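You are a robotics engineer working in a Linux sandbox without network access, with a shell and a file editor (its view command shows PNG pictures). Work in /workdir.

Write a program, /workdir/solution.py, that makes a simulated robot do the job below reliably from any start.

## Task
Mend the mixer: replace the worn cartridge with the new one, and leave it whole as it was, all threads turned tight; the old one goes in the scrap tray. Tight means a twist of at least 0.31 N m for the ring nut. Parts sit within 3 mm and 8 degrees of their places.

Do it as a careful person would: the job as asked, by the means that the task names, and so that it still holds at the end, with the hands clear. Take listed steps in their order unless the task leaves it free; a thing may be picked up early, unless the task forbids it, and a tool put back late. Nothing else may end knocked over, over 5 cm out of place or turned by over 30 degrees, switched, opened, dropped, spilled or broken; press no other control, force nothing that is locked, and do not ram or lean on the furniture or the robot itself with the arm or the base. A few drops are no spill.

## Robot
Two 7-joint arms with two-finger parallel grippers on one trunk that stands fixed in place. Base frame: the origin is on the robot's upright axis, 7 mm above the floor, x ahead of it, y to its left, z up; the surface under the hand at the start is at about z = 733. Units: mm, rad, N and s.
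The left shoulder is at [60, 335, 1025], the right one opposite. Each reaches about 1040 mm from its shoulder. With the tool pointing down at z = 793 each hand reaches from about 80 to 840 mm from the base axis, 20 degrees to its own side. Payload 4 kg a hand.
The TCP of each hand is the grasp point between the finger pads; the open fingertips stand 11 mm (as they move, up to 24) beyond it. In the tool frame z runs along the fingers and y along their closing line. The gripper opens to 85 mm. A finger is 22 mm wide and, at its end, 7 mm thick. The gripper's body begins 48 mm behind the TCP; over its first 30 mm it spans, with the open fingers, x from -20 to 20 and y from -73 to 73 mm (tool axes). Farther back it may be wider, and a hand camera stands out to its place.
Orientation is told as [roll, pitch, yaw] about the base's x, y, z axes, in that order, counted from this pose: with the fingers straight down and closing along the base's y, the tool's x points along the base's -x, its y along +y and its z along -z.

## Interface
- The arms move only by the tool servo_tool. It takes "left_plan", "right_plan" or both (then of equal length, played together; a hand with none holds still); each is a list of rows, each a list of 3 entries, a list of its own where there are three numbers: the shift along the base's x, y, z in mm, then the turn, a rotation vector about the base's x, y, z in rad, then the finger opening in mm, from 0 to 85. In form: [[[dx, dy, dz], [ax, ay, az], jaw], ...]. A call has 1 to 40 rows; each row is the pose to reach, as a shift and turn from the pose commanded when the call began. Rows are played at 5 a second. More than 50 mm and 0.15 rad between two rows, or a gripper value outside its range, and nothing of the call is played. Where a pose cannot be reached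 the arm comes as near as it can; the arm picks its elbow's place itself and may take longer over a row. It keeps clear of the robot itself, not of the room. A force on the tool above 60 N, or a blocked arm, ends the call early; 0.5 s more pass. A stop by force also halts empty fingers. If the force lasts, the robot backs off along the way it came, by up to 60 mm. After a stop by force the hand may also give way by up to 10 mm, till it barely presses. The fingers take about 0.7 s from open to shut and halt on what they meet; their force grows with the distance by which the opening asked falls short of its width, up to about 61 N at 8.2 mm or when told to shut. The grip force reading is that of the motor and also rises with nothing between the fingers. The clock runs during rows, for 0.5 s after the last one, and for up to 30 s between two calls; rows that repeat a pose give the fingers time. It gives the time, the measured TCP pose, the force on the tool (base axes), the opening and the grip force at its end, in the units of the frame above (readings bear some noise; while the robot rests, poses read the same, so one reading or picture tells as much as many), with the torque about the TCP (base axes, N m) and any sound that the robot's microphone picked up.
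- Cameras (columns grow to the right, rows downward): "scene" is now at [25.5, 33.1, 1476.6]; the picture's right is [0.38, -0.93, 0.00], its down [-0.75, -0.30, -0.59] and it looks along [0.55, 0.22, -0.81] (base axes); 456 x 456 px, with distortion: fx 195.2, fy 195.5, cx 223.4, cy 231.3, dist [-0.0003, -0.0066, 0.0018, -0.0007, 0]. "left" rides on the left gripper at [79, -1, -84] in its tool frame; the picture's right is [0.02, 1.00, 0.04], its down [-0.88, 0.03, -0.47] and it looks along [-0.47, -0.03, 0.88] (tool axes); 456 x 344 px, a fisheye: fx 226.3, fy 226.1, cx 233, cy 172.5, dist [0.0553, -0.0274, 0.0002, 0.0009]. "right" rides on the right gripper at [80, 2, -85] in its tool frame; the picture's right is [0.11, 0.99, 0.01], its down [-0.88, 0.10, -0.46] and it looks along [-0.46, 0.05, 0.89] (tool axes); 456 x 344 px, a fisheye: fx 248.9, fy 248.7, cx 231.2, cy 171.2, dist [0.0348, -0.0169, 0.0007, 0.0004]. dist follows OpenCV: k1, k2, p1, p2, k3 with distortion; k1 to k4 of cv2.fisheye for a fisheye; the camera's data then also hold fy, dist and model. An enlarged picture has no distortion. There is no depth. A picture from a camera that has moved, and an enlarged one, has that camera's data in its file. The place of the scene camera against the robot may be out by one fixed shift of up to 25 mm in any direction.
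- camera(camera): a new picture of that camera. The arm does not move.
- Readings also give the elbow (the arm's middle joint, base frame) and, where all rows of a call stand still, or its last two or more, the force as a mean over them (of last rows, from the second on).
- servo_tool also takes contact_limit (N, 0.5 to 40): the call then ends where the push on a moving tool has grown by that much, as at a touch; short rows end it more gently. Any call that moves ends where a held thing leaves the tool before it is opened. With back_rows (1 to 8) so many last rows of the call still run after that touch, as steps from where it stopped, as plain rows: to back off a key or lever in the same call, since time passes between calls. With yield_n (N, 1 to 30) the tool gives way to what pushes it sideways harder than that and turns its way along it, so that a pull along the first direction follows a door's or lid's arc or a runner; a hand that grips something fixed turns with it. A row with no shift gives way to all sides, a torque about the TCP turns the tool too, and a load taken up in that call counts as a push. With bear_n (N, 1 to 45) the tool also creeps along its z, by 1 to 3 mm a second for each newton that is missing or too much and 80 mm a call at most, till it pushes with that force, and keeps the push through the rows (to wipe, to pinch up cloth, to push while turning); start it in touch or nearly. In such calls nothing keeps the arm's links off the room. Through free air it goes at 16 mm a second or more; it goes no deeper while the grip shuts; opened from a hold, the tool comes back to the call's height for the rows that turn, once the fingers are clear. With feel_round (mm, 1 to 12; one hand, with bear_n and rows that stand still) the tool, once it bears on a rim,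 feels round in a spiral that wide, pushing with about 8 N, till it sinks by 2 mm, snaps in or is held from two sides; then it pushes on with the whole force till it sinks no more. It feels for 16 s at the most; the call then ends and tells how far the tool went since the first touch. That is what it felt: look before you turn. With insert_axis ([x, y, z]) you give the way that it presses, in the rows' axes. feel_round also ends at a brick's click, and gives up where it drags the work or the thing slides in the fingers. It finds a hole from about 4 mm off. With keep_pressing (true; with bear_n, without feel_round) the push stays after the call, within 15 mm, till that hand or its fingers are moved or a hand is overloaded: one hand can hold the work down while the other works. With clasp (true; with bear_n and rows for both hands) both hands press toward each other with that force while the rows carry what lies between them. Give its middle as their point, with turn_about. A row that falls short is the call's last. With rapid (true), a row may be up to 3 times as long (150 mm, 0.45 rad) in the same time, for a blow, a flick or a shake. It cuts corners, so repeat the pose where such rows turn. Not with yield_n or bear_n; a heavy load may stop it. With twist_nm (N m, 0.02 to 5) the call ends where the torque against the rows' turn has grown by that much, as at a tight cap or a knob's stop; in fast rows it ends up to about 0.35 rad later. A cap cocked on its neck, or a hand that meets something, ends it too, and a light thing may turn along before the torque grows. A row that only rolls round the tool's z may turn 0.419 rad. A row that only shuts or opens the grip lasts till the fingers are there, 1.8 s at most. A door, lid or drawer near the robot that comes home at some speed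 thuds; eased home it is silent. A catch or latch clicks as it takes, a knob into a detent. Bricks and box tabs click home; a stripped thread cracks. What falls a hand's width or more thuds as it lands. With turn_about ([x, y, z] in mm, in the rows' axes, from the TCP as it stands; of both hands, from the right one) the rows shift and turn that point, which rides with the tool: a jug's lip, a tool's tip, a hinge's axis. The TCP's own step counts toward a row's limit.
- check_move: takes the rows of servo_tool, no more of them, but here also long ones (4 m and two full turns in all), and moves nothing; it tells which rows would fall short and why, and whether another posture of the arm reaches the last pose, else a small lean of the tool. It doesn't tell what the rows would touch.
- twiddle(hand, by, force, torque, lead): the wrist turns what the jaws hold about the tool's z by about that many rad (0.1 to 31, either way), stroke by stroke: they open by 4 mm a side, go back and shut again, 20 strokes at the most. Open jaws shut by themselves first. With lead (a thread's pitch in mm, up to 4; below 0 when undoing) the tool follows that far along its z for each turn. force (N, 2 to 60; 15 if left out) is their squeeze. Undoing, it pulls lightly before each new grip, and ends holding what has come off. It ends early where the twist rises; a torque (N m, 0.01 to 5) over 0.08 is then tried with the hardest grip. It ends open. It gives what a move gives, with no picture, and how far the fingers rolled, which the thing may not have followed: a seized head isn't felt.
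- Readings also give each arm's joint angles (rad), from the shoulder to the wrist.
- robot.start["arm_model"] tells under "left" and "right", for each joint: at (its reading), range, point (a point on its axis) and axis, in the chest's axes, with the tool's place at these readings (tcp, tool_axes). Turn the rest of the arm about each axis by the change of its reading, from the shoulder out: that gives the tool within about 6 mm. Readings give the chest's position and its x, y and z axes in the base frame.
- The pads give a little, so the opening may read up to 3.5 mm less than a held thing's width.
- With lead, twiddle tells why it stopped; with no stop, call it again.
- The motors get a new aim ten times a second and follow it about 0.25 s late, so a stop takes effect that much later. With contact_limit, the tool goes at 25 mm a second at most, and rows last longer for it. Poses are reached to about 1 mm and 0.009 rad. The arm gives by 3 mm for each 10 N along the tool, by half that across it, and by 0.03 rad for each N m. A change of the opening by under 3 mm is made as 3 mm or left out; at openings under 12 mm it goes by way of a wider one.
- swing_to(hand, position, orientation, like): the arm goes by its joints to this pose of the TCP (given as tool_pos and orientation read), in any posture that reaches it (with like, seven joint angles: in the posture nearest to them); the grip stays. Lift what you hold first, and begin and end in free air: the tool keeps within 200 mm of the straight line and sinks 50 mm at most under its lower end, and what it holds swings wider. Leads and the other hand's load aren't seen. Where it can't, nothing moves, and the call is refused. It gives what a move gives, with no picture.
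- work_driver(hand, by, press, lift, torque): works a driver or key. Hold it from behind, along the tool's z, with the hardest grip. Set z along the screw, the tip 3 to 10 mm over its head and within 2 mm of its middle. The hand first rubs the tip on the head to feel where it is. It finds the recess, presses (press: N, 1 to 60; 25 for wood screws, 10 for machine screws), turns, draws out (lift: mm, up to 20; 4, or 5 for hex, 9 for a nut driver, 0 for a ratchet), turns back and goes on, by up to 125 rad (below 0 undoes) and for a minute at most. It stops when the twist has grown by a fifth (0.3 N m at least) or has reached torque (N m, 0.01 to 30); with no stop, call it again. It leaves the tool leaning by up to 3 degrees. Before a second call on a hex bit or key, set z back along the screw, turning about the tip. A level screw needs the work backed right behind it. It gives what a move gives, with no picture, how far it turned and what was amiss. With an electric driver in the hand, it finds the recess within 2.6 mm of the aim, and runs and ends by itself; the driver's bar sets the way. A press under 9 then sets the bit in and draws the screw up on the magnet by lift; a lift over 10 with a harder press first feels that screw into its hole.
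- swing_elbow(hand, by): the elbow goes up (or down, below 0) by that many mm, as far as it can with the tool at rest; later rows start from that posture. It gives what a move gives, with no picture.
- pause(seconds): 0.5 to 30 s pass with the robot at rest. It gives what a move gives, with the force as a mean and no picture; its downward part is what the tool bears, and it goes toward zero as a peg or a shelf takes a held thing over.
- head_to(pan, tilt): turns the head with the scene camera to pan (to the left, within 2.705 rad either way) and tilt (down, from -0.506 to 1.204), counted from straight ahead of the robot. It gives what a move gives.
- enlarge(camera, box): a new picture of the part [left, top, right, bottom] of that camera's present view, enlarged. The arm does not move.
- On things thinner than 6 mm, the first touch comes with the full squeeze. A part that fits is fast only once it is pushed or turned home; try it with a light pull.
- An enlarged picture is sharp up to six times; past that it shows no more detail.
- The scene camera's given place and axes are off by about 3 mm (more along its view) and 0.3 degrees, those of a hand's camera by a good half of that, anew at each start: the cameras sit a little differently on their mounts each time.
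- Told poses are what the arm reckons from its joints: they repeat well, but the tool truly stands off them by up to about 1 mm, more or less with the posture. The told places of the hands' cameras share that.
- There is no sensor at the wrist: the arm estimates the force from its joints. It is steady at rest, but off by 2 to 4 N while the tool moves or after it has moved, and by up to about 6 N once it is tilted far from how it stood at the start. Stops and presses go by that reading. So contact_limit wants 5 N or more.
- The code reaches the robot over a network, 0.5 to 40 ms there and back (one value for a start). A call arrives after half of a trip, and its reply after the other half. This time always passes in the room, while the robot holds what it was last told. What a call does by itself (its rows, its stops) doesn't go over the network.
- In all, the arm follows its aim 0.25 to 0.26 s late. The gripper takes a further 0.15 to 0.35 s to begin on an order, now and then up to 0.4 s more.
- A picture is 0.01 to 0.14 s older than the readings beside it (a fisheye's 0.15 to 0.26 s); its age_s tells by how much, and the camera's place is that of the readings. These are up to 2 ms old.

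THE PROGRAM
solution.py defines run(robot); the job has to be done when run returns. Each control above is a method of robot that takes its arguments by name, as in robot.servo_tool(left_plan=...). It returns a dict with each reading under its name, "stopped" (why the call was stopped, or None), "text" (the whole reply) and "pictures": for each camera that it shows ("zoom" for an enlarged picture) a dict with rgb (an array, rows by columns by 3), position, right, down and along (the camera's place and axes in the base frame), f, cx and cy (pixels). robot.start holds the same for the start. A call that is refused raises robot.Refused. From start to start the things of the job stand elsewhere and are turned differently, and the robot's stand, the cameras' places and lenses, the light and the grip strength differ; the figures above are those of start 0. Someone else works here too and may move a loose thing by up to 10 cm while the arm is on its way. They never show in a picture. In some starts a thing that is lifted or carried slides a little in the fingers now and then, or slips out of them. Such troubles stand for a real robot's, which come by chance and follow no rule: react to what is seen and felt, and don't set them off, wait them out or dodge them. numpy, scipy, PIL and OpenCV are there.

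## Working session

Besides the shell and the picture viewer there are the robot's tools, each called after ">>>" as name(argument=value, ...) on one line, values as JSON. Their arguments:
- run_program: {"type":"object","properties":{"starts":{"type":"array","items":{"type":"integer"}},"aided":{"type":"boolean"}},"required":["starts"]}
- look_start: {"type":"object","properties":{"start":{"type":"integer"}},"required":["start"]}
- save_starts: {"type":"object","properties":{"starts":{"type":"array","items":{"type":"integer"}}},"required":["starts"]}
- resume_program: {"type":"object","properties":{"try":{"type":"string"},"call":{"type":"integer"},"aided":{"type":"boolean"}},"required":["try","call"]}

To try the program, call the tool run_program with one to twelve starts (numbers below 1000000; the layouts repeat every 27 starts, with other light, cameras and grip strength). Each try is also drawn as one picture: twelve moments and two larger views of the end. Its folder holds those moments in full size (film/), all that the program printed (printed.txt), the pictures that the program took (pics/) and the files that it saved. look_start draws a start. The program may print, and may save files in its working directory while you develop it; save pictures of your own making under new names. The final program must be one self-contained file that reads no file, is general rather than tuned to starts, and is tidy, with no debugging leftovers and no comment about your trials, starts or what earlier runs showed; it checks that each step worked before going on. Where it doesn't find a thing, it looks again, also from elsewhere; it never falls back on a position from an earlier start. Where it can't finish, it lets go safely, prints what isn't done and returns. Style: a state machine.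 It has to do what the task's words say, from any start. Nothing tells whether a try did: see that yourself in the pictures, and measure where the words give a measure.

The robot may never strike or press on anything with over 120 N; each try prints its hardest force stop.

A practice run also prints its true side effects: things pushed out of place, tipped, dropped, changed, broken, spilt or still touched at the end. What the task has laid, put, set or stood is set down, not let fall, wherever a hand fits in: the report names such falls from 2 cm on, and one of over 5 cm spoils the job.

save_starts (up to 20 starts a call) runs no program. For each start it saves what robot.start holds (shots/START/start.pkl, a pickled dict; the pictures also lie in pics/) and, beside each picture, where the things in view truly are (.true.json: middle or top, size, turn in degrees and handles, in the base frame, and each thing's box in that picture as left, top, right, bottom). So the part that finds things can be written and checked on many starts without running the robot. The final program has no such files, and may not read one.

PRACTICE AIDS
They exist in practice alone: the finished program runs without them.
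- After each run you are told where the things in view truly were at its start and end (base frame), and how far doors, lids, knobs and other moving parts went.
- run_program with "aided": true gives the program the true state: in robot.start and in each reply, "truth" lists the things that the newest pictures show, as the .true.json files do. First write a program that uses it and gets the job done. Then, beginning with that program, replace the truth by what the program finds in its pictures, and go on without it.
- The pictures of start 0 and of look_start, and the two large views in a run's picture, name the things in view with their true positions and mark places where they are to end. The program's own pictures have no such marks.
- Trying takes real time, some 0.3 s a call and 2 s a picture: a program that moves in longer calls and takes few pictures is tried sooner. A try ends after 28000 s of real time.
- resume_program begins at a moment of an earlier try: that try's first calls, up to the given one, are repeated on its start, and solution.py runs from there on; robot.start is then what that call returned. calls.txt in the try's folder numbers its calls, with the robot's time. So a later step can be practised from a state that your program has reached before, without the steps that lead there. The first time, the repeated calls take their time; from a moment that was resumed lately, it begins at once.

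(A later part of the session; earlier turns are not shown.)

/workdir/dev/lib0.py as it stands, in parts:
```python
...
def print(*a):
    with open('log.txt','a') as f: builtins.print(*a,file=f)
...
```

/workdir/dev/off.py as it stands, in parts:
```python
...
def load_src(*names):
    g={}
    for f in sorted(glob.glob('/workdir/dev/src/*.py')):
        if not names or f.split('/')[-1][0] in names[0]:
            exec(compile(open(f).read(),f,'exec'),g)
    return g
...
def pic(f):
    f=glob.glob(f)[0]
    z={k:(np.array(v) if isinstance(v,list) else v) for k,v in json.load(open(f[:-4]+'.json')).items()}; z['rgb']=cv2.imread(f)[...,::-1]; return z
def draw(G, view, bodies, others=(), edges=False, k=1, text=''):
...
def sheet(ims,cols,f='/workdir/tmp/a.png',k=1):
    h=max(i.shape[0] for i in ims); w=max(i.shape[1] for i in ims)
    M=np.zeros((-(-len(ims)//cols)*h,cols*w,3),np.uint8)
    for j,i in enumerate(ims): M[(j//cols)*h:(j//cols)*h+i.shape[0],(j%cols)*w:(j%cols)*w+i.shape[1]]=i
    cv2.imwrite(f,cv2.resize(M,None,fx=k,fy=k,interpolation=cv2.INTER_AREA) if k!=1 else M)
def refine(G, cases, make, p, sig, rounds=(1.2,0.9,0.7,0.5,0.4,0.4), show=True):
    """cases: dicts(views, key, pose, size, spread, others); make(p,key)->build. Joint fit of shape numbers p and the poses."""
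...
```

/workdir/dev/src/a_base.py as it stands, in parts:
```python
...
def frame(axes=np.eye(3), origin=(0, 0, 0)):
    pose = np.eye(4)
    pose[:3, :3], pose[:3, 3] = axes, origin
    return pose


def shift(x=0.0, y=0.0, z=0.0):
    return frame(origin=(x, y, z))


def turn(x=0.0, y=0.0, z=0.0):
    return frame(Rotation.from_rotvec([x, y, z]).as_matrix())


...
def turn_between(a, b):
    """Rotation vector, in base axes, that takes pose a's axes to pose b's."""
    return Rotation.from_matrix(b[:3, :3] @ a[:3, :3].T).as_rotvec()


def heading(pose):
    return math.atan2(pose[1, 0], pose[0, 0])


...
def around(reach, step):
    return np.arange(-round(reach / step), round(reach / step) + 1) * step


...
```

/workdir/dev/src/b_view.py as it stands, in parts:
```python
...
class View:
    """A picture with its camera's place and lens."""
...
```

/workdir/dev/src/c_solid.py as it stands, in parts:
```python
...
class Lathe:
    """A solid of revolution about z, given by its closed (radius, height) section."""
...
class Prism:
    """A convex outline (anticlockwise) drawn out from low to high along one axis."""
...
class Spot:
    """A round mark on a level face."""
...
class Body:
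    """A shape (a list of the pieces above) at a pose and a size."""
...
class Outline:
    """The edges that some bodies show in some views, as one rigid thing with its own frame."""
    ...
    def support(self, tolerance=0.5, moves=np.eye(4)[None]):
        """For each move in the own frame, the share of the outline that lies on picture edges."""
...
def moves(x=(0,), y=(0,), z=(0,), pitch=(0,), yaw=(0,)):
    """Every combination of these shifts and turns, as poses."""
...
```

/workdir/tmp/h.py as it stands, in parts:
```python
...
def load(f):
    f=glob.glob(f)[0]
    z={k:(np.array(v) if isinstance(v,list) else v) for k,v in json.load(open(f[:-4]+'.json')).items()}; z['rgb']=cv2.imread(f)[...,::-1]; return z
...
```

View /workdir/tmp/a.png

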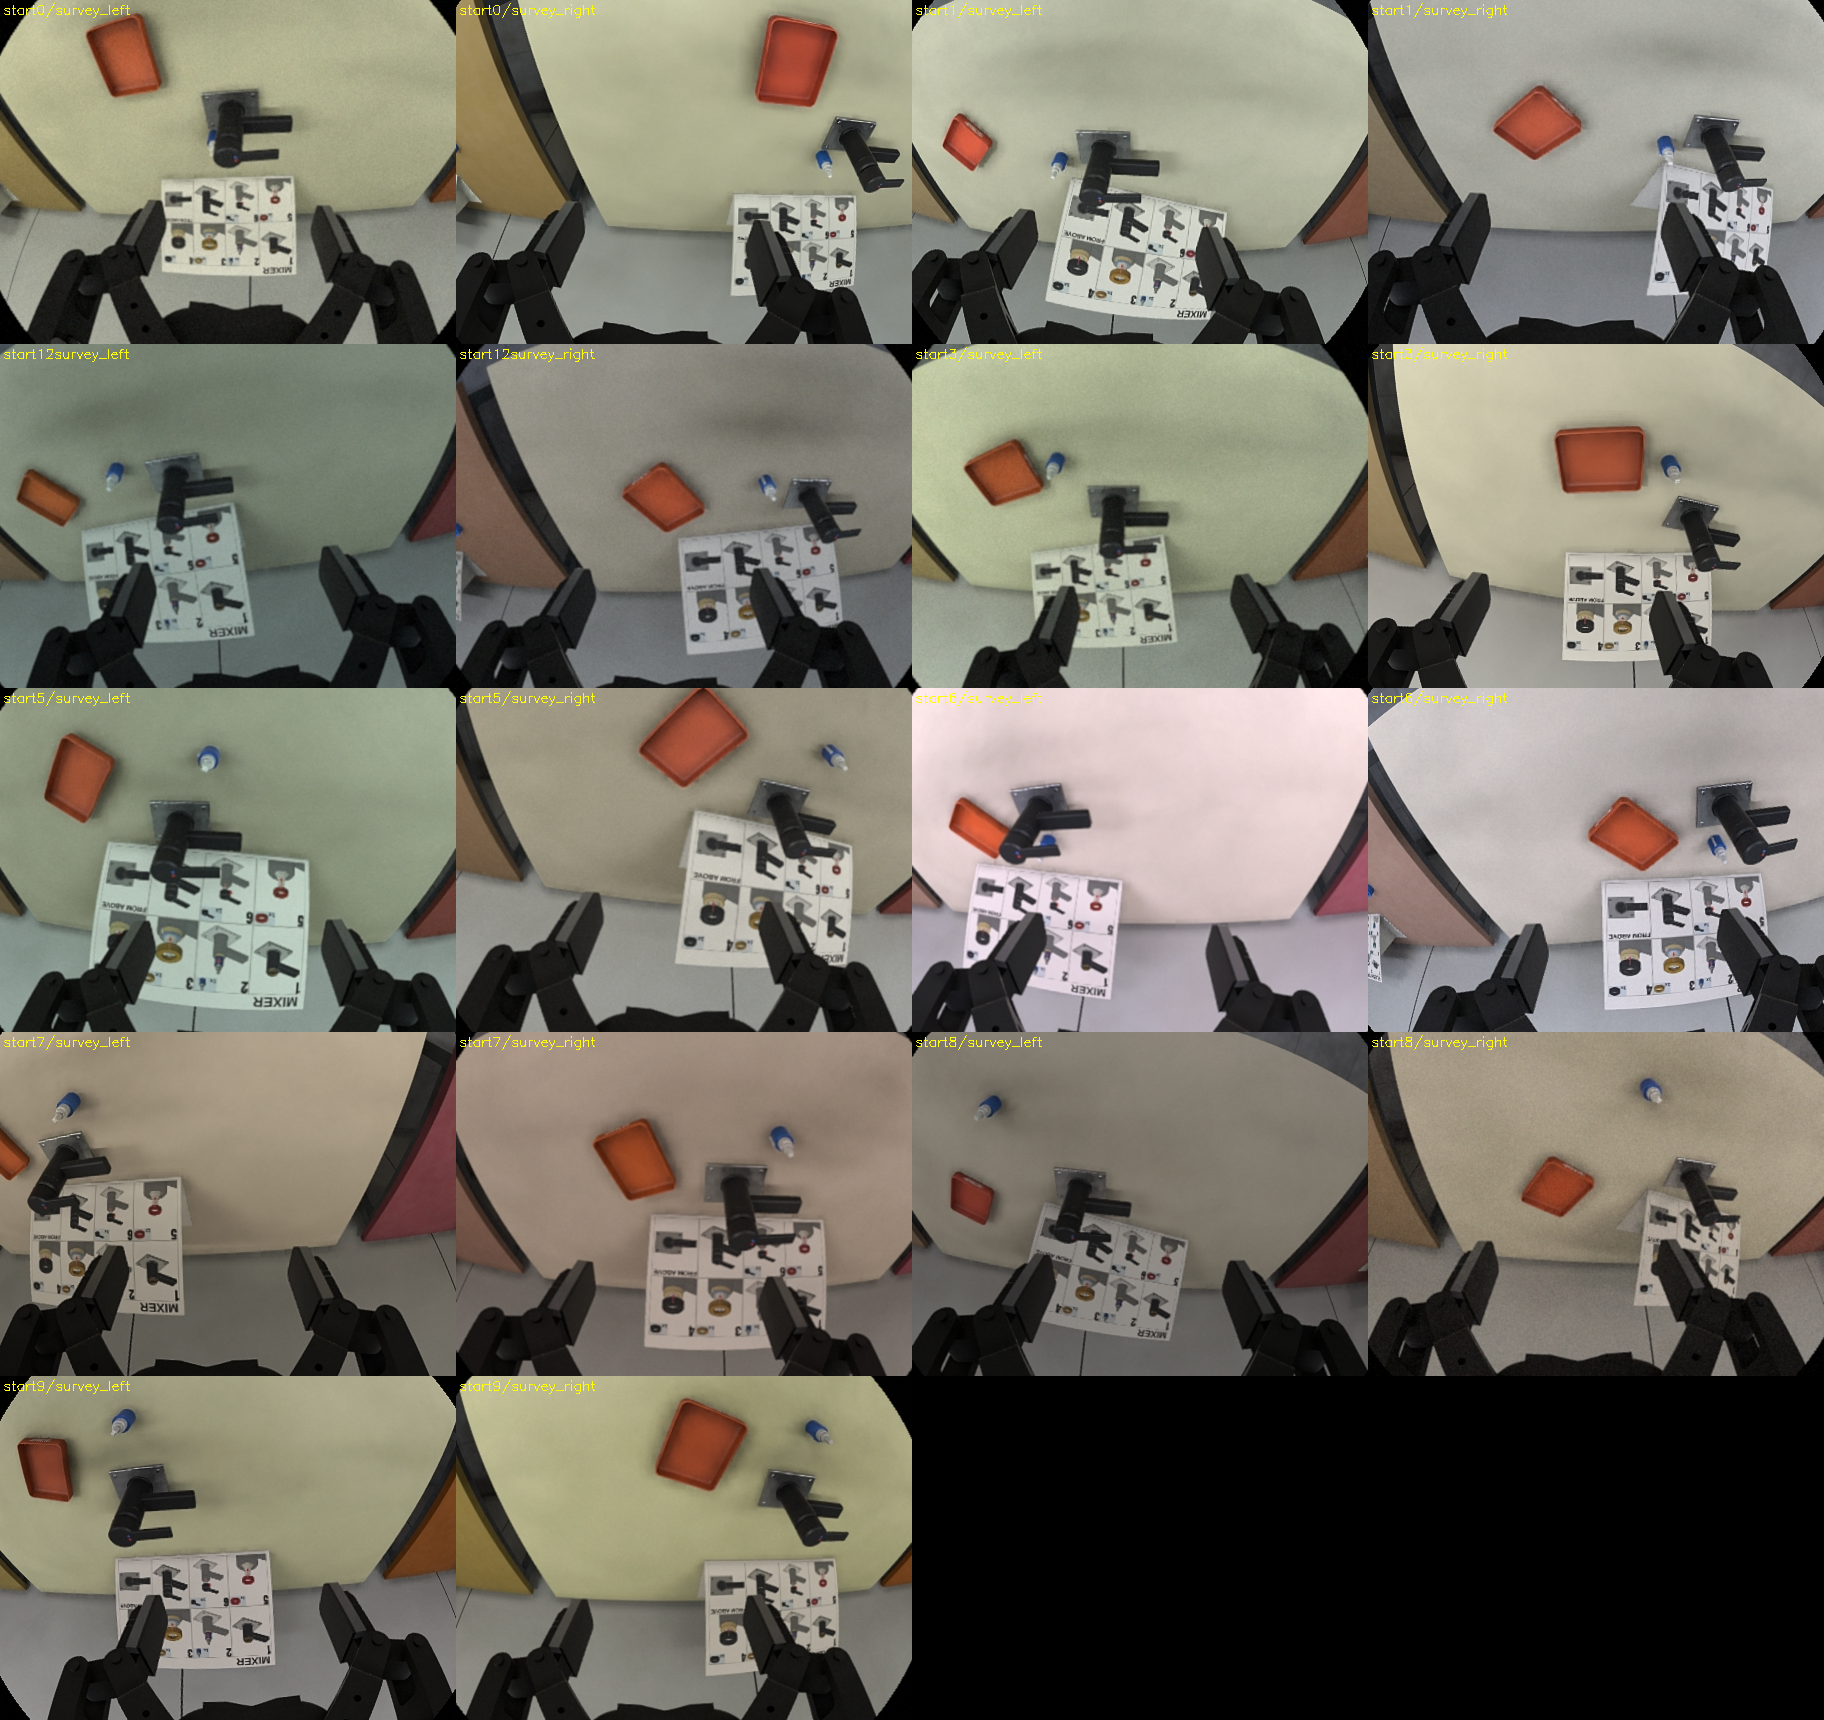

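```bash
cd /workdir && cat > tmp/r.py <<'E'
import sys; sys.path.insert(0,'dev')
from off import *
G=load_src('abc'); globals().update(G)
C=pickle.load(open('tmp/corr.pkl','rb'))
p=dict(px=60.,py=48.,pz=5.,fr=28.5,fz=9.,br=25.3,bz=95.4,bc=1.,co=20.1,ci=17.3,cz=104.8,cc=0.8,seat=71.7,
 sx=-126.,sy=15.,sz0=52.,sz1=70.,sr=3.,
 kr=16.6,kz=35.5,kc=1.2,kc2=0.8,nr=11.4,nz=46.3,nc=1.,ur=8.5,uz=54.5,uc=1.,st=4.5,stz=71.3,keyr=19.4,keyw=2.3,keyz=33.,keyz0=4.,
 nutz=97.4,nutr=22.5,nuth=13.3,nuti=12.,nutc=0.8,nutt=3.3,
 domez=95.6,domer=25.2,domeh=20.8,domec=22.3,domecz=17.,domei=15.,domet=3.,
 ringz=118.,ringr=13.5,ringh=8.7,ringi=9.,ringc=1.,ringo=0.6,
 levz=120.2,levr=25.7,levh=30.3,levc=2.3,levcz=2.3,hx=-88.,hw0=12.,hw1=10.5,hz0=23.,hz1=28.,dx=-15.,dy=4.,dr=2.5,hang=3.)
def shapes(p):
    globals().update(p)
    body=[box((-px,px),(-py,py),(-3,pz)),
      Lathe((0,pz-1),(fr,pz-1),(fr,fz),(br,fz),(br,bz-bc),(br-bc,bz),(co,bz),(co,cz-cc),(co-cc,cz),(ci+cc,cz),(ci,cz-cc),(ci,seat),(0,seat)),
      Prism([(-sy+sr,sz0),(sy-sr,sz0),(sy,sz0+sr),(sy,sz1-sr),(sy-sr,sz1),(-sy+sr,sz1),(-sy,sz1-sr),(-sy,sz0+sr)],sx,-20,axis=0)]
    cart=[Lathe((0,0),(kr-kc,0),(kr,kc),(kr,kz-kc2),(kr-kc2,kz),(nr,kz),(nr,nz-nc),(nr-nc,nz),(ur,nz),(ur,uz-uc),(ur-uc,uz),(0,uz)),
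      box((-st,st),(-st,st),(uz,stz)), box((15,keyr),(-keyw,keyw),(keyz0,keyz))]
    nut=[Lathe((20.3,0),(nutr,0),(nutr,nuth-nutc),(nutr-nutc,nuth),(nuti,nuth),(nuti,nuth-nutt),(20.3,nuth-nutt))]
    dome=[Lathe((23,0),(domer,0),(domer,domecz),(domec,domeh),(domei,domeh),(domei,domeh-domet),(23,domeh-domet-1))]
    ring=[Lathe((ringi,0),(ringr,0),(ringr,ringh-ringo),(ringr-ringo,ringh),(ringi+ringc,ringh),(ringi,ringh-ringc))]
    lever=[Lathe((23,0),(levr,0),(levr,levh-levcz),(levr-levc,levh),(0,levh),(0,20),(23,20)),Prism([(hx,-hw1),(-22,-hw0),(-22,hw0),(hx,hw1)],hz0,hz1),Spot(dx,dy,levh,dr),Spot(dx,-dy,levh,dr)]
    return dict(body=(body,shift()),cart=(cart,shift(z=seat)),nut=(nut,shift(z=nutz)),dome=(dome,shift(z=domez)),ring=(ring,shift(z=ringz)),lever=(lever,shift(z=levz+15)@turn(y=-hang/57.3)@shift(z=-15)))
_c={}
def make(p,key):
    k=tuple(p.values())
    if k not in _c:
        if len(_c)>200: _c.clear()
        _c[k]=shapes(p)
    S=_c[k]
    if key.startswith('='): return lambda pose,size:[Body(S[key[1:]][0],pose,size)]
    return lambda pose,size:[Body(S[n][0],pose@frame(S[n][1][:3,:3],S[n][1][:3,3]*size),size) for n in key.split()]
M=shift(626.2,111.7,740.4)@turn(z=math.radians(-92))
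cases=[]
def add(f,cam,key,pose=M,search=None,spread=(1,1,1,0,0,0.02)):
    v=View(pic(f'runs/{f[:3]}*/pics/{f[4:]}_zoom.png'),C['start9/'+cam])
    fit=Fit([v],make(p,key),pose,1,list(spread),search if search is not None else moves(around(2,1),around(2,1)),1.5)
    cases.append(dict(views=[v],key=key,pose=fit.pose,size=1,spread=list(spread),name=f))
    if pose is M: d=inv(M)@fit.pose; cases[-1]['gone']=np.r_[d[:3,3],turn_between(np.eye(4),d),0]
A='body cart nut dome ring lever'
for f,cam,key in [('004/004','left',A),('004/012','left',A),('004/008','right',A),('005/026','right',A[:-6]),('005/031','right',A[:-6]),('006/053','left',A[:-6]),
   ('006/072','right',A[:-11]),('006/084','left',A[:-11]),('007/109','left',A[:13]),('007/111','right',A[:13]),('009/139','right',A[:9]),('009/151','left',A[:9]),('009/169','left','body'),('009/164','right','body')]:
    add(f,cam,key)
def ray(f,cam,z,px=None):
    v=View(pic(f'runs/{f[:3]}*/pics/{f[4:]}_zoom.png'),C['start9/'+cam]); px=np.array([228,228]) if px is None else np.array(px)
    d=v.pose[:3,:3]@np.r_[(px-v.centre)/v.focal,1]; return v.eye+d*(z-v.eye[2])/d[2]
for f,k,h,px in [('006/048','lever',30,(225,200)),('006/079','ring',8.7,(240,250)),('007/104','dome',20.8,(225,275)),('009/147','nut',13,(350,270))]:
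    c=ray(f,'left',740.4+h,px); add(f,'left','='+k,shift(c[0],c[1],740.4)@turn(z=math.radians(-92)),moves(around(6,1),around(6,1)),(3,3,.5,0,0,.05*(k=='lever')))
for f,cam in [('009/164','right'),('009/166','left'),('010/185','left'),('010/188','right')]:
    add(f,cam,'=cart',M@shift(z=115),moves(around(1,1),around(1,1),around(25,1)),(.7,.7,3,.01,.01,.03))
for f in sorted(glob.glob('runs/014*/data.pkl')):
    if 'start6' in f or 'start8' in f: continue
    D=pickle.load(open(f,'rb')); T=D['truth']; c=T['dome cover']['centre']; n='left' if c[1]>0 else 'right'
    z=T['new cartridge']['foot_top_z'][0]; size=(T['dome cover']['foot_top_z'][0]-z)/95.6
    M2=shift(c[0],c[1],z)@turn(z=math.radians(T['mixer lever']['yaw']))
    V=[View(D[k],C[f[9:16]+n]) for k in ('hover_wide','hover2_wide','hover_zoom','hover2_zoom')]
    sp=[2,2,1,0,0,.02,0 if 'start9' in f else 0.02]
    fit=Fit(V,make(p,A),M2,1 if 'start9' in f else size,sp,moves(around(2,1),around(2,1)),1.5)
    cases.append(dict(views=V,key=A,pose=fit.pose,size=fit.size,spread=sp,name=f[9:16],M=M2,s0=size))
t=time.time()
refine(G,cases,make,p,{k:3 for k in 'px py sx sy sz0 sz1 hx hz0 hz1 fr fz'.split()}|{'nutr':0.15},rounds=(1.5,1.2,0.9,0.7,0.5,0.4,0.3))
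print(time.time()-t)
for c in cases:
    print(c['name'],c['key'][-6:],c['pose'][:3,3]-c.get('M',M)[:3,3],round(math.degrees(heading(c['pose'])-heading(c.get('M',M))),1),round(c['size'],3),round(c.get('s0',1),3),Outline(c['views'],make(p,c['key'])(c['pose'],c['size']),c['pose']).support())
pickle.dump(p,open('tmp/p.pkl','wb'))
sheet([draw(G,c['views'][0],make(p,c['key'])(c['pose'],c['size']),text=c['name']) for c in cases[:12]],4)
sheet([draw(G,c['views'][len(c['views'])>1],make(p,c['key'])(c['pose'],c['size']),text=c['name']) for c in cases[12:24]],4,'tmp/b.png')
E
python tmp/r.py
```

```text
{'px': (58.86, 0.05), 'py': (47.74, 0.04), 'pz': (4.67, 0.24), 'fr': (28.74, 0.02), 'fz': (10.67, 0.23), 'br': (25.61, 0.01), 'bz': (95.3, 0.19), 'bc': (0.6, 0.02), 'co': (19.95, 0.02), 'ci': (17.28, 0.03), 'cz': (104.97, 0.19), 'cc': (0.83, 0.02), 'seat': (72.24, 0.21), 'sx': (-122.08, 0.51), 'sy': (15.67, 0.06), 'sz0': (50.73, 0.32), 'sz1': (70.23, 0.21), 'sr': (3.31, 0.07), 'kr': (16.7, 0.03), 'kz': (33.95, 0.09), 'kc': (0.18, 0.07), 'kc2': (0.5, 0.03), 'nr': (11.39, 0.02), 'nz': (45.86, 0.1), 'nc': (0.99, 0.02), 'ur': (8.56, 0.01), 'uz': (53.58, 0.11), 'uc': (0.97, 0.02), 'st': (4.31, 0.01), 'stz': (70.51, 0.12), 'keyr': (19.59, 0.09), 'keyw': (2.5, 0.03), 'keyz': (32.4, 0.16), 'keyz0': (1.74, 0.21), 'nutz': (97.44, 0.22), 'nutr': (22.79, 0.03), 'nuth': (13.22, 0.12), 'nuti': (12.28, 0.02), 'nutc': (0.78, 0.02), 'nutt': (4.35, 0.12), 'domez': (95.59, 0.19), 'domer': (25.71, 0.01), 'domeh': (19.95, 0.05), 'domec': (22.84, 0.02), 'domecz': (16.02, 0.05), 'domei': (15.03, 0.03), 'domet': (3.44, 0.09), 'ringz': (118.48, 0.19), 'ringr': (13.85, 0.02), 'ringh': (8.22, 0.04), 'ringi': (8.94, 0.02), 'ringc': (0.92, 0.03), 'ringo': (0.18, 0.02), 'levz': (120.45, 0.19), 'levr': (25.68,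 0.01), 'levh': (30.58, 0.05), 'levc': (2.75, 0.02), 'levcz': (3.22, 0.03), 'hx': (-88.64, 0.11), 'hw0': (11.71, 0.04), 'hw1': (11.14, 0.06), 'hz0': (23.1, 0.09), 'hz1': (26.85, 0.08), 'dx': (-13.33, 0.02), 'dy': (3.81, 0.02), 'dr': (2.36, 0.01), 'hang': (2.83, 0.04)}
100.05526685714722
004/004  lever [ 0.45  0.39 -0.43] 0.3 1.0 1 [0.67]
004/012  lever [-0.06 -0.32 -0.36] -0.8 1.0 1 [0.66]
004/008  lever [0.31 0.7  0.69] 0.7 1.0 1 [0.61]
005/026 e ring [-0.94  1.14 -1.16] -0.1 1.0 1 [0.57]
005/031 e ring [-1.76  0.89 -0.94] -1.7 1.0 1 [0.64]
006/053 e ring [-0.39 -0.6   0.43] -0.9 1.0 1 [0.79]
006/072 t dome [-1.27  0.53  1.31] -0.2 1.0 1 [0.15]
006/084 t dome [0.02 0.08 1.52] -1.0 1.0 1 [0.75]
007/109 rt nut [ 0.32  0.6  -0.57] -1.0 1.0 1 [0.79]
007/111 rt nut [-0.34  0.95 -0.5 ] -1.0 1.0 1 [0.17]
009/139 y cart [-1.09  0.41 -0.98] 0.4 1.0 1 [0.21]
009/151 y cart [ 0.68  0.51 -0.22] -0.6 1.0 1 [0.72]
009/169 body [-0.4 -0.5 -0.4] -1.1 1.0 1 [0.55]
009/164 body [-2.06 -0.22 -1.69] 0.3 1.0 1 [0.23]
006/048 =lever [-126.25  215.83   -0.52] -0.4 1.0 1 [0.71]
006/079 =ring [-126.5   128.15   -0.23] 0.0 1.0 1 [0.9]
007/104 =dome [-34.23 178.48   0.67] 0.0 1.0 1 [0.68]
009/147 =nut [-73.83 102.37   1.39] 0.0 1.0 1 [0.9]
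009/164 =cart [  0.04   0.33 119.51] -1.3 1.0 1 [0.5]
009/166 =cart [  0.65  -0.66 122.47] -0.6 1.0 1 [0.62]
010/185 =cart [  1.35   1.46 118.81] -0.6 1.0 1 [0.63]
010/188 =cart [ 0.5   2.07 89.85] -0.2 1.0 1 [0.29]
start0/  lever [ 2.3  -0.35  3.33] 0.4 1.001 1.004 [0.35]
start1/  lever [-0.03  0.44 -1.89] -0.8 0.994 0.994 [0.57]
start12  lever [ 0.05 -0.99  2.98] 0.2 0.97 0.973 [0.52]
start3/  lever [ 0.83  1.27 -2.19] 0.1 0.986 0.983 [0.45]
start5/  lever [ 0.42 -0.17  0.87] 0.4 0.981 0.983 [0.6]
start7/  lever [ 0.86 -0.24  0.16] -0.4 1.035 1.025 [0.51]
start9/  lever [-0.23 -1.11 -0.3 ] -0.2 1.0 1.004 [0.54]
```

View /workdir/tmp/a.png

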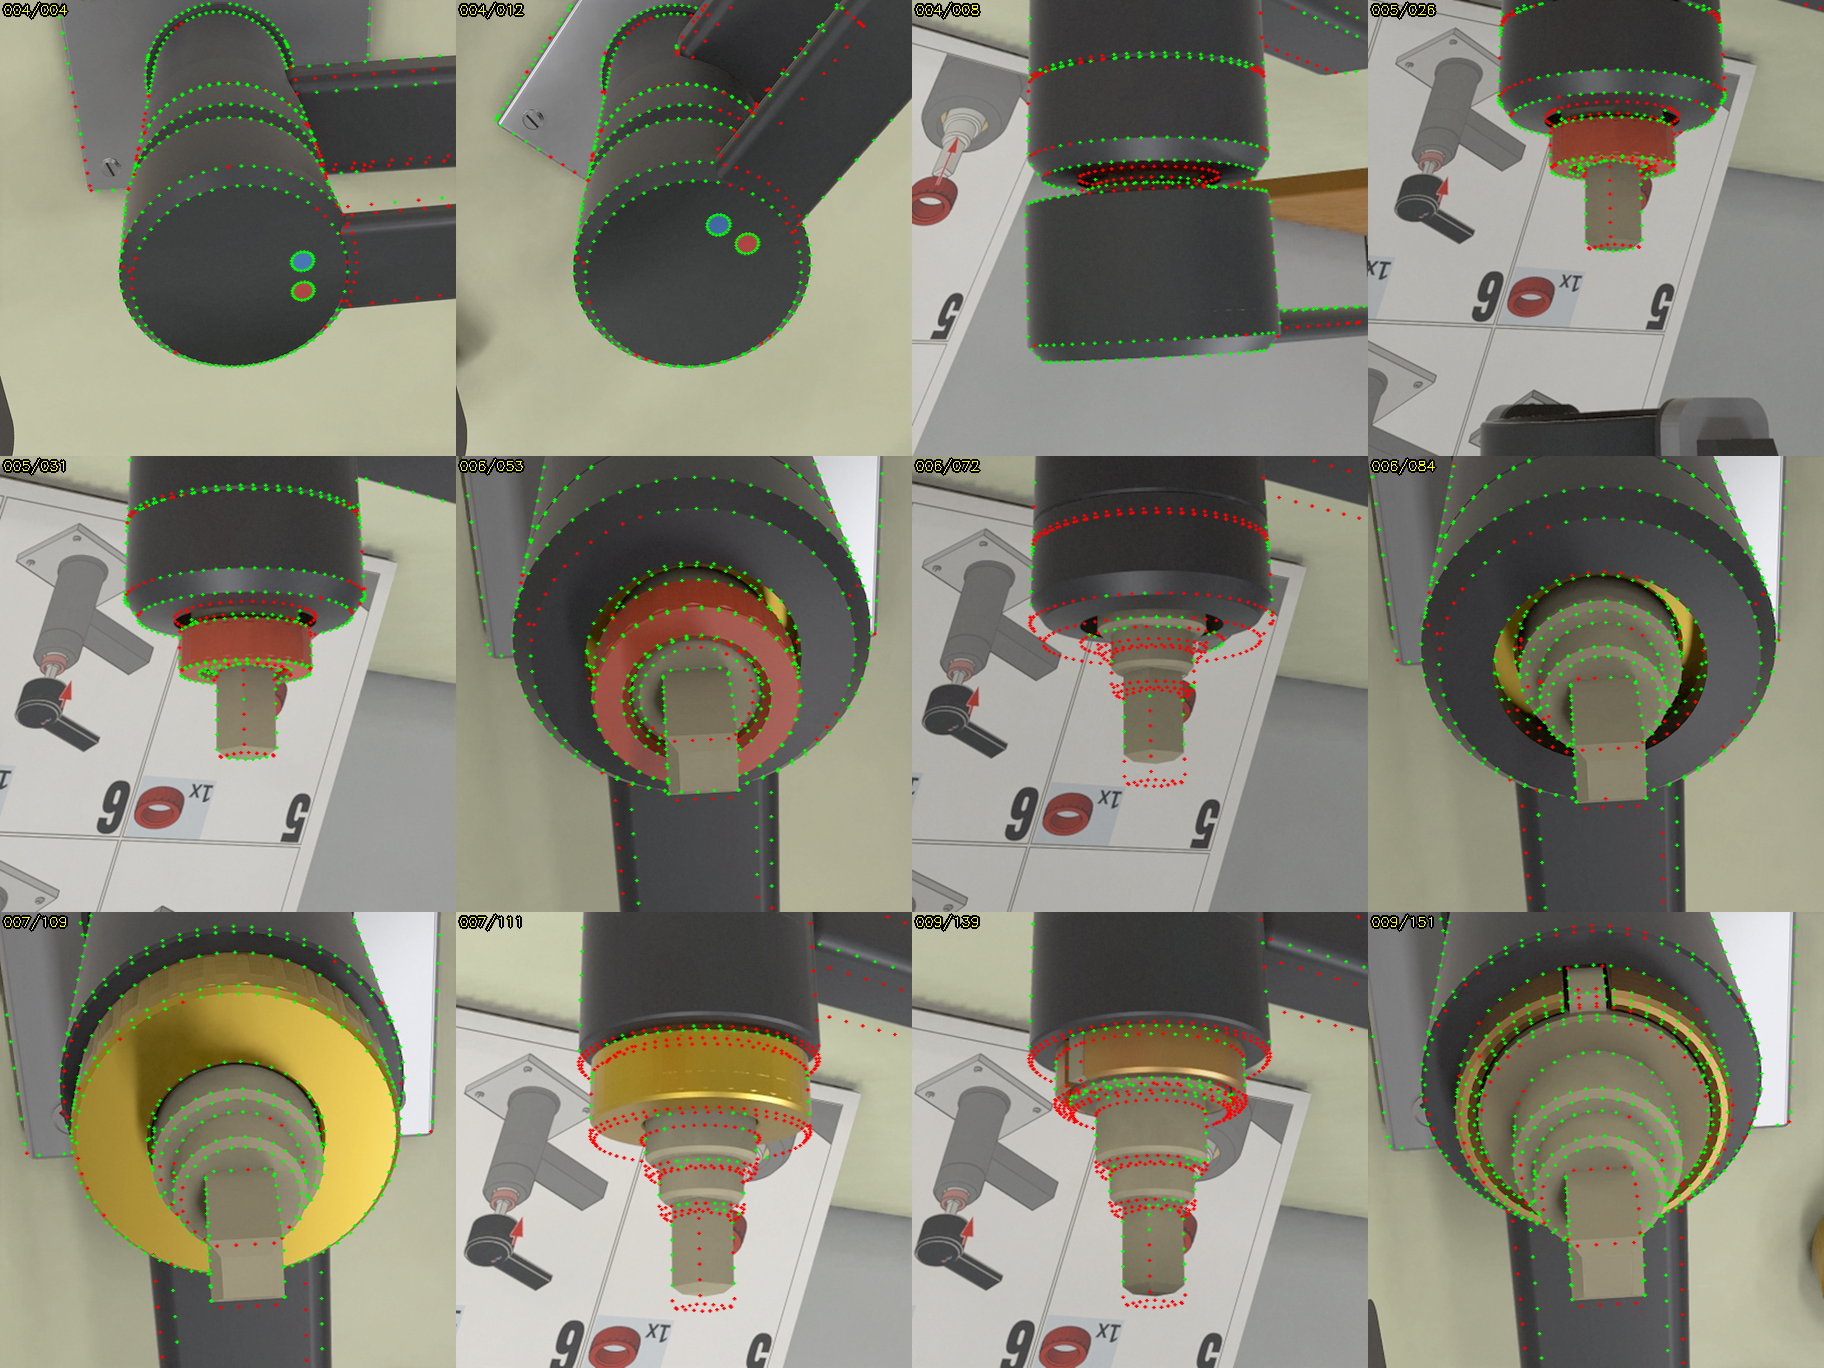

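View /workdir/tmp/b.png

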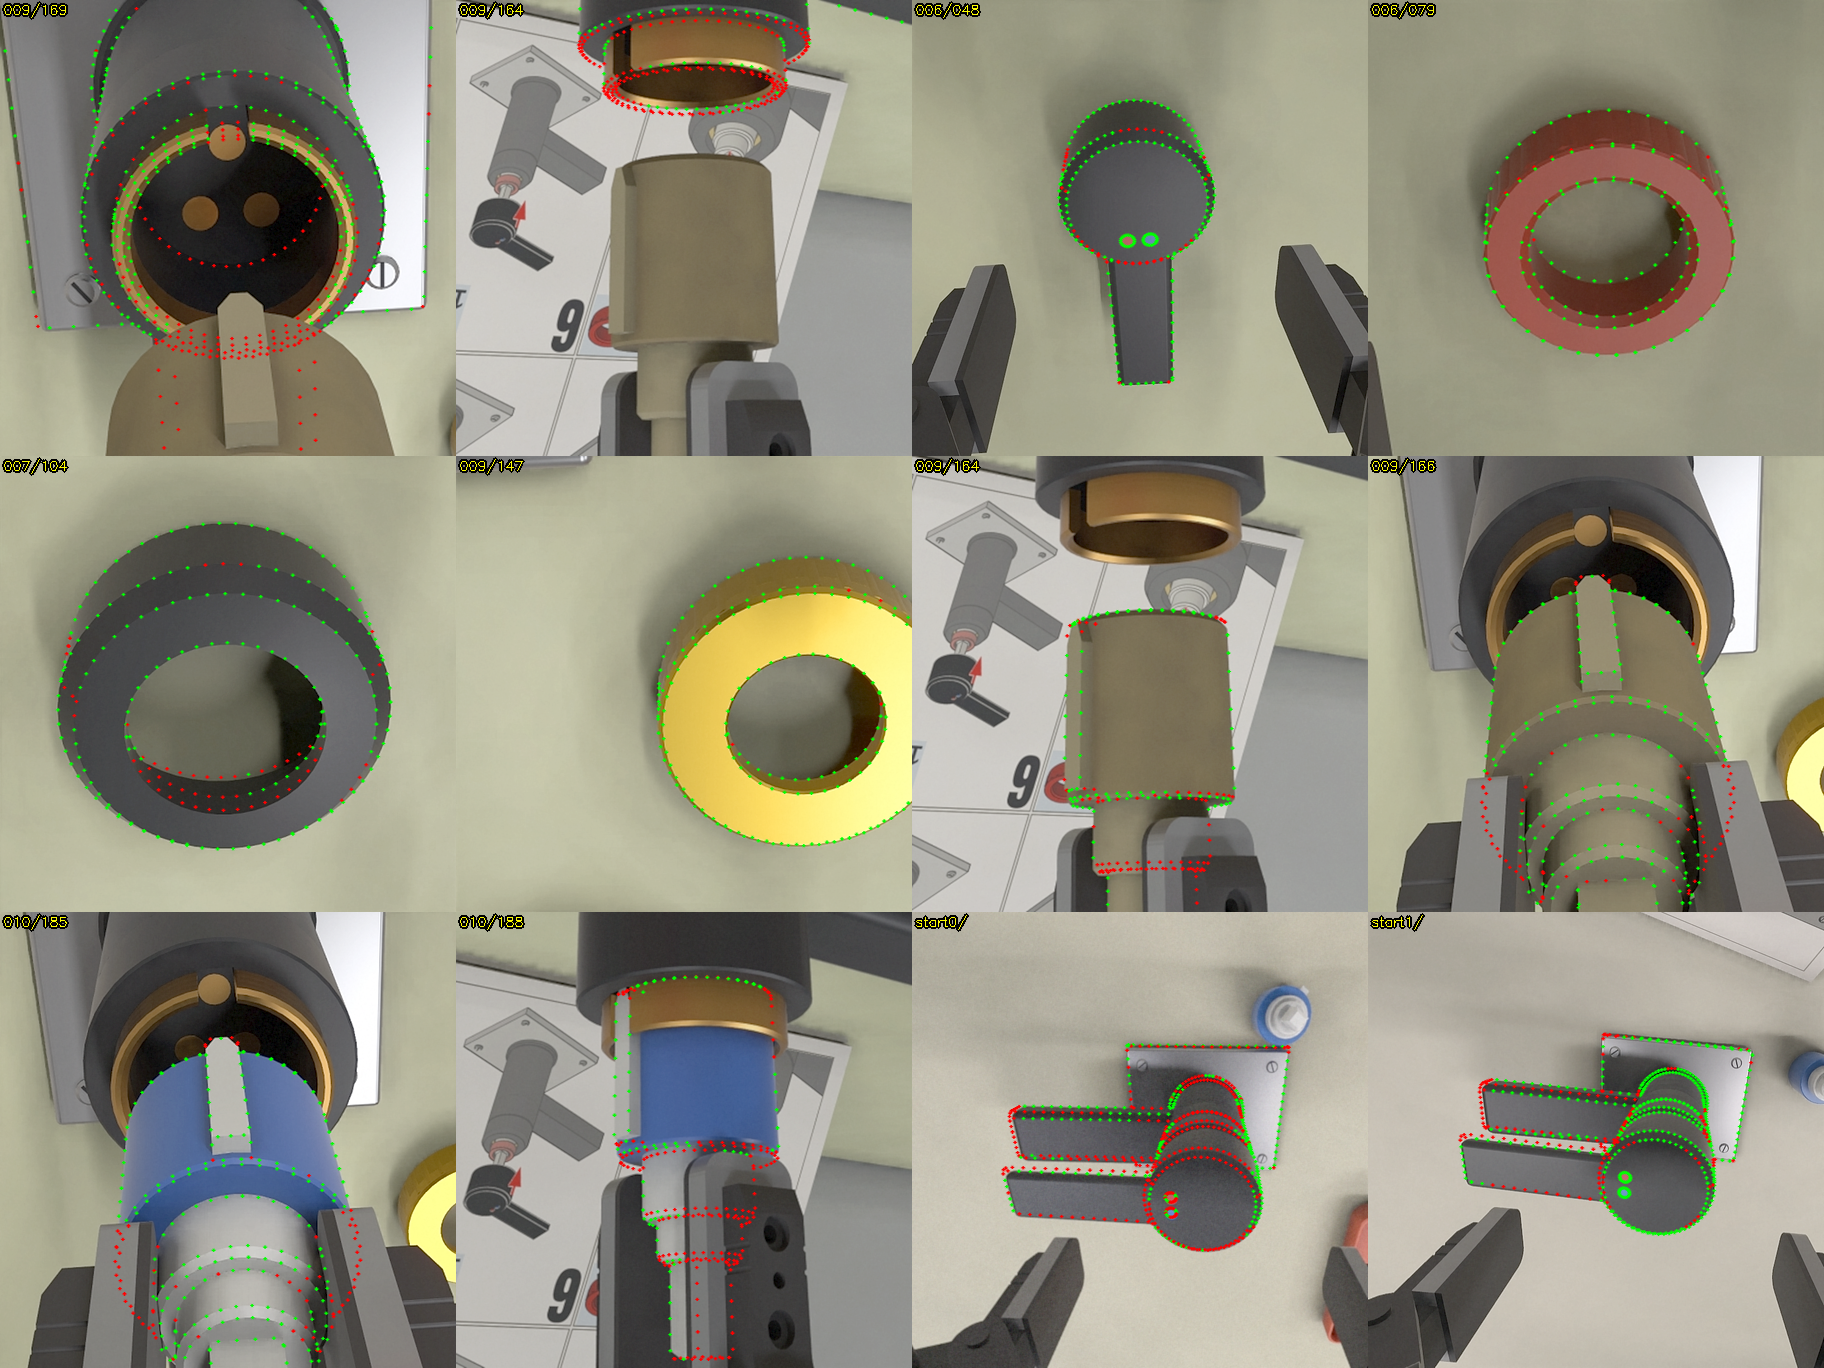

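```bash
cd /workdir && python - <<'E'
s=open('tmp/r.py').read()
s=s.replace("def shapes(p):","p=pickle.load(open('tmp/p.pkl','rb')); p.update(kc=1.0,stz=70.,domet=4.5,sx=-120.,nutr=22.7,hz0=22.5,hz1=27.,kz=34.5,seat=71.8,nz=46.3,uz=54.1)\ndef shapes(p):",1)
s=s.replace("""    add(f,cam,key)
""","""    S=moves(around(2,1),around(2,1),around(5,.7)) if cam=='right' else None
    add(f,cam,key.replace(' lever',''),search=S,spread=(1.5,1.5,2,0,0,.02) if cam=='right' else (1,1,1,0,0,.02))
    if 'lever' in key:
        cases[-1]['others']=make(p,'lever')(M,1); add(f,cam,'lever dome',search=moves(around(2,1),around(2,1),yaw=around(.06,.015)),spread=(1,1,1,0,0,.05)); cases[-1]['others']=make(p,'body cart')(M,1)
""")
s=s.replace(",('010/188','right')]:","]:")
a=s.index("    V=[View(D[k],C[f[9:16]+n])"); b=s.index("t=time.time()\nrefine")
s=s[:a]+"""    for ks in (('hover_wide',),('hover2_wide',)):
      V=[View(D[k],C[f[9:16]+n]) for k in ks]
      for key,oth in (('body dome','lever cart'),('lever dome','body cart')):
        sp=[2,2,3,0,0,.05]; O=make(p,oth)(M2,size)
        fit=Fit(V,make(p,key),M2,size,sp,moves(around(2,1),around(2,1),yaw=around(.06,.015)),1.5,O)
        cases.append(dict(views=V,key=key,pose=fit.pose,size=fit.size,spread=sp,name=f[9:16],M=M2,s0=size,others=make(p,oth)(fit.pose,size)))
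"""+s[b:]
s=s.replace("c['key'][-6:]","c['key'][:6]").replace("c['pose']).support())","c['pose'],c.get('others',())).support())").replace("open('tmp/p.pkl','wb')","open('tmp/p2.pkl','wb')")
s=s[:s.index("sheet([draw")]+"""sheet([draw(G,c['views'][0],make(p,c['key'])(c['pose'],c['size']),c.get('others',()),text=c['name']) for c in [cases[i] for i in (3,9,12,13,16,21,25,26,27,28,31,32)]],4)
"""
open('tmp/r2.py','w').write(s)
E
python tmp/r2.py
```

```text
{'px': (58.89, 0.08), 'py': (47.37, 0.06), 'pz': (3.66, 0.31), 'fr': (28.83, 0.04), 'fz': (10.07, 0.33), 'br': (25.71, 0.03), 'bz': (94.81, 0.22), 'bc': (0.6, 0.02), 'co': (20.01, 0.03), 'ci': (17.3, 0.03), 'cz': (104.33, 0.21), 'cc': (0.87, 0.02), 'seat': (70.78, 0.24), 'sx': (-120.0, 0.21), 'sy': (16.95, 0.04), 'sz0': (51.13, 0.36), 'sz1': (69.99, 0.25), 'sr': (3.98, 0.05), 'kr': (16.7, 0.03), 'kz': (34.5, 0.11), 'kc': (1.37, 0.11), 'kc2': (0.6, 0.02), 'nr': (11.44, 0.02), 'nz': (46.93, 0.12), 'nc': (0.98, 0.02), 'ur': (8.6, 0.01), 'uz': (54.6, 0.12), 'uc': (0.98, 0.02), 'st': (4.34, 0.01), 'stz': (70.38, 0.13), 'keyr': (19.33, 0.08), 'keyw': (2.52, 0.03), 'keyz': (32.66, 0.16), 'keyz0': (1.85, 0.2), 'nutz': (96.97, 0.22), 'nutr': (22.85, 0.03), 'nuth': (13.12, 0.05), 'nuti': (12.3, 0.02), 'nutc': (0.79, 0.02), 'nutt': (4.39, 0.12), 'domez': (95.07, 0.22), 'domer': (25.8, 0.03), 'domeh': (19.97, 0.04), 'domec': (22.91, 0.03), 'domecz': (16.06, 0.04), 'domei': (15.11, 0.03), 'domet': (3.64, 0.14), 'ringz': (118.01, 0.21), 'ringr': (13.9, 0.02), 'ringh': (8.25, 0.04), 'ringi': (8.96, 0.03), 'ringc': (0.92, 0.03), 'ringo': (0.14, 0.02), 'levz': (119.9, 0.21), 'levr': (25.71, 0.03), 'levh': (30.57, 0.07), 'levc': (2.75, 0.02), 'levcz': (3.31, 0.05), 'hx': (-87.64, 0.18), 'hw0': (11.33, 0.05), 'hw1': (11.2, 0.05), 'hz0': (25.08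, 0.14), 'hz1': (28.14, 0.14), 'dx': (-13.32, 0.03), 'dy': (3.82, 0.02), 'dr': (2.36, 0.02), 'hang': (2.8, 0.06)}
59.43462300300598
004/004 body c [0.71 0.55 0.15] -0.1 1.0 1 [0.69]
004/004 lever  [0.5  0.38 0.05] 0.0 1.0 1 [0.78]
004/012 body c [ 0.04 -0.01  1.06] -1.4 1.0 1 [0.54]
004/012 lever  [-0.03 -0.32  0.22] -0.1 1.0 1 [0.8]
004/008 body c [0.26 0.7  1.22] -1.1 1.0 1 [0.58]
004/008 lever  [0.67 1.19 1.11] -1.8 1.0 1 [0.53]
005/026 body c [-0.31  1.62 -0.86] -0.5 1.0 1 [0.57]
005/031 body c [-1.26  1.27 -0.6 ] -0.7 1.0 1 [0.64]
006/053 body c [-0.39 -0.26  0.3 ] -0.8 1.0 1 [0.81]
006/072 body c [-1.31  0.51 -2.58] -0.2 1.0 1 [0.59]
006/084 body c [0.02 0.38 1.45] -0.6 1.0 1 [0.77]
007/109 body c [ 0.32  0.86 -0.56] -0.7 1.0 1 [0.82]
007/111 body c [-0.8   0.7  -2.78] -0.1 1.0 1 [0.66]
009/139 body c [-0.99  0.53 -2.62] -0.1 1.0 1 [0.63]
009/151 body c [ 0.69  0.86 -0.31] -0.7 1.0 1 [0.74]
009/169 body [-0.38 -0.24 -0.52] -0.7 1.0 1 [0.59]
009/164 body [-0.78  0.69 -2.61] -0.1 1.0 1 [0.63]
006/048 =lever [-126.26  215.92   -0.62] -0.4 1.0 1 [0.76]
006/079 =ring [-126.49  128.27   -0.51] 0.0 1.0 1 [0.89]
007/104 =dome [-34.22 178.75   0.22] 0.0 1.0 1 [0.68]
009/147 =nut [-73.87 102.52   1.25] 0.0 1.0 1 [0.89]
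009/164 =cart [  0.42   0.55 119.02] -0.3 1.0 1 [0.59]
009/166 =cart [  0.65  -0.46 120.95] -0.6 1.0 1 [0.62]
010/185 =cart [  1.35   1.74 117.05] -0.6 1.0 1 [0.65]
start0/ body d [2.21 0.2  2.84] -1.8 1.004 1.004 [0.63]
start0/ lever  [1.99 0.03 3.1 ] -0.6 1.004 1.004 [0.67]
start0/ body d [-0.18 -0.73 -0.39] 0.2 1.004 1.004 [0.55]
start0/ lever  [ 0.7  -0.64  2.51] 0.1 1.004 1.004 [0.67]
start1/ body d [ 0.02  0.26 -1.02] -2.4 0.994 0.994 [0.68]
start1/ lever  [-0.04  0.23 -1.54] 0.1 0.994 0.994 [0.7]
start1/ body d [ 0.18  0.63 -1.18] -0.1 0.994 0.994 [0.73]
start1/ lever  [ 0.12  0.49 -1.03] -0.0 0.994 0.994 [0.71]
start12 body d [ 0.13 -0.72  2.37] 0.5 0.973 0.973 [0.68]
start12 lever  [-0.02 -0.89  3.39] 0.4 0.973 0.973 [0.69]
start12 body d [-1.59 -1.35 -1.88] 0.5 0.973 0.973 [0.57]
start12 lever  [-0.59 -0.85  1.35] 0.6 0.973 0.973 [0.66]
start3/ body d [ 1.02  1.45 -3.1 ] 0.1 0.983 0.983 [0.58]
start3/ lever  [ 1.01  1.01 -1.12] 0.2 0.983 0.983 [0.62]
start3/ body d [-0.08  2.14 -2.51] 0.2 0.983 0.983 [0.56]
start3/ lever  [ 0.18  1.99 -2.29] 0.3 0.983 0.983 [0.64]
start5/ body d [ 0.89  0.24 -0.24] -0.4 0.983 0.983 [0.68]
start5/ lever  [0.43 0.07 0.57] -0.4 0.983 0.983 [0.67]
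start5/ body d [0.03 0.08 0.46] -0.1 0.983 0.983 [0.67]
start5/ lever  [ 0.18 -0.1   0.56] 0.0 0.983 0.983 [0.69]
start7/ body d [ 1.06 -0.94  2.94] 0.4 1.025 1.025 [0.67]
start7/ lever  [ 1.08 -0.7   3.16] 0.2 1.025 1.025 [0.71]
start7/ body d [ 0.66 -0.68 -0.32] -0.0 1.025 1.025 [0.6]
start7/ lever  [ 1.44 -0.1   2.92] -0.1 1.025 1.025 [0.65]
start9/ body d [-0.33 -0.64 -0.35] -2.0 1.004 1.004 [0.66]
start9/ lever  [-0.34 -0.32 -1.45] -0.6 1.004 1.004 [0.73]
start9/ body d [-0.58 -1.34 -1.13] -0.7 1.004 1.004 [0.69]
start9/ lever  [-0.53 -1.08 -0.94] -2.1 1.004 1.004 [0.63]
```

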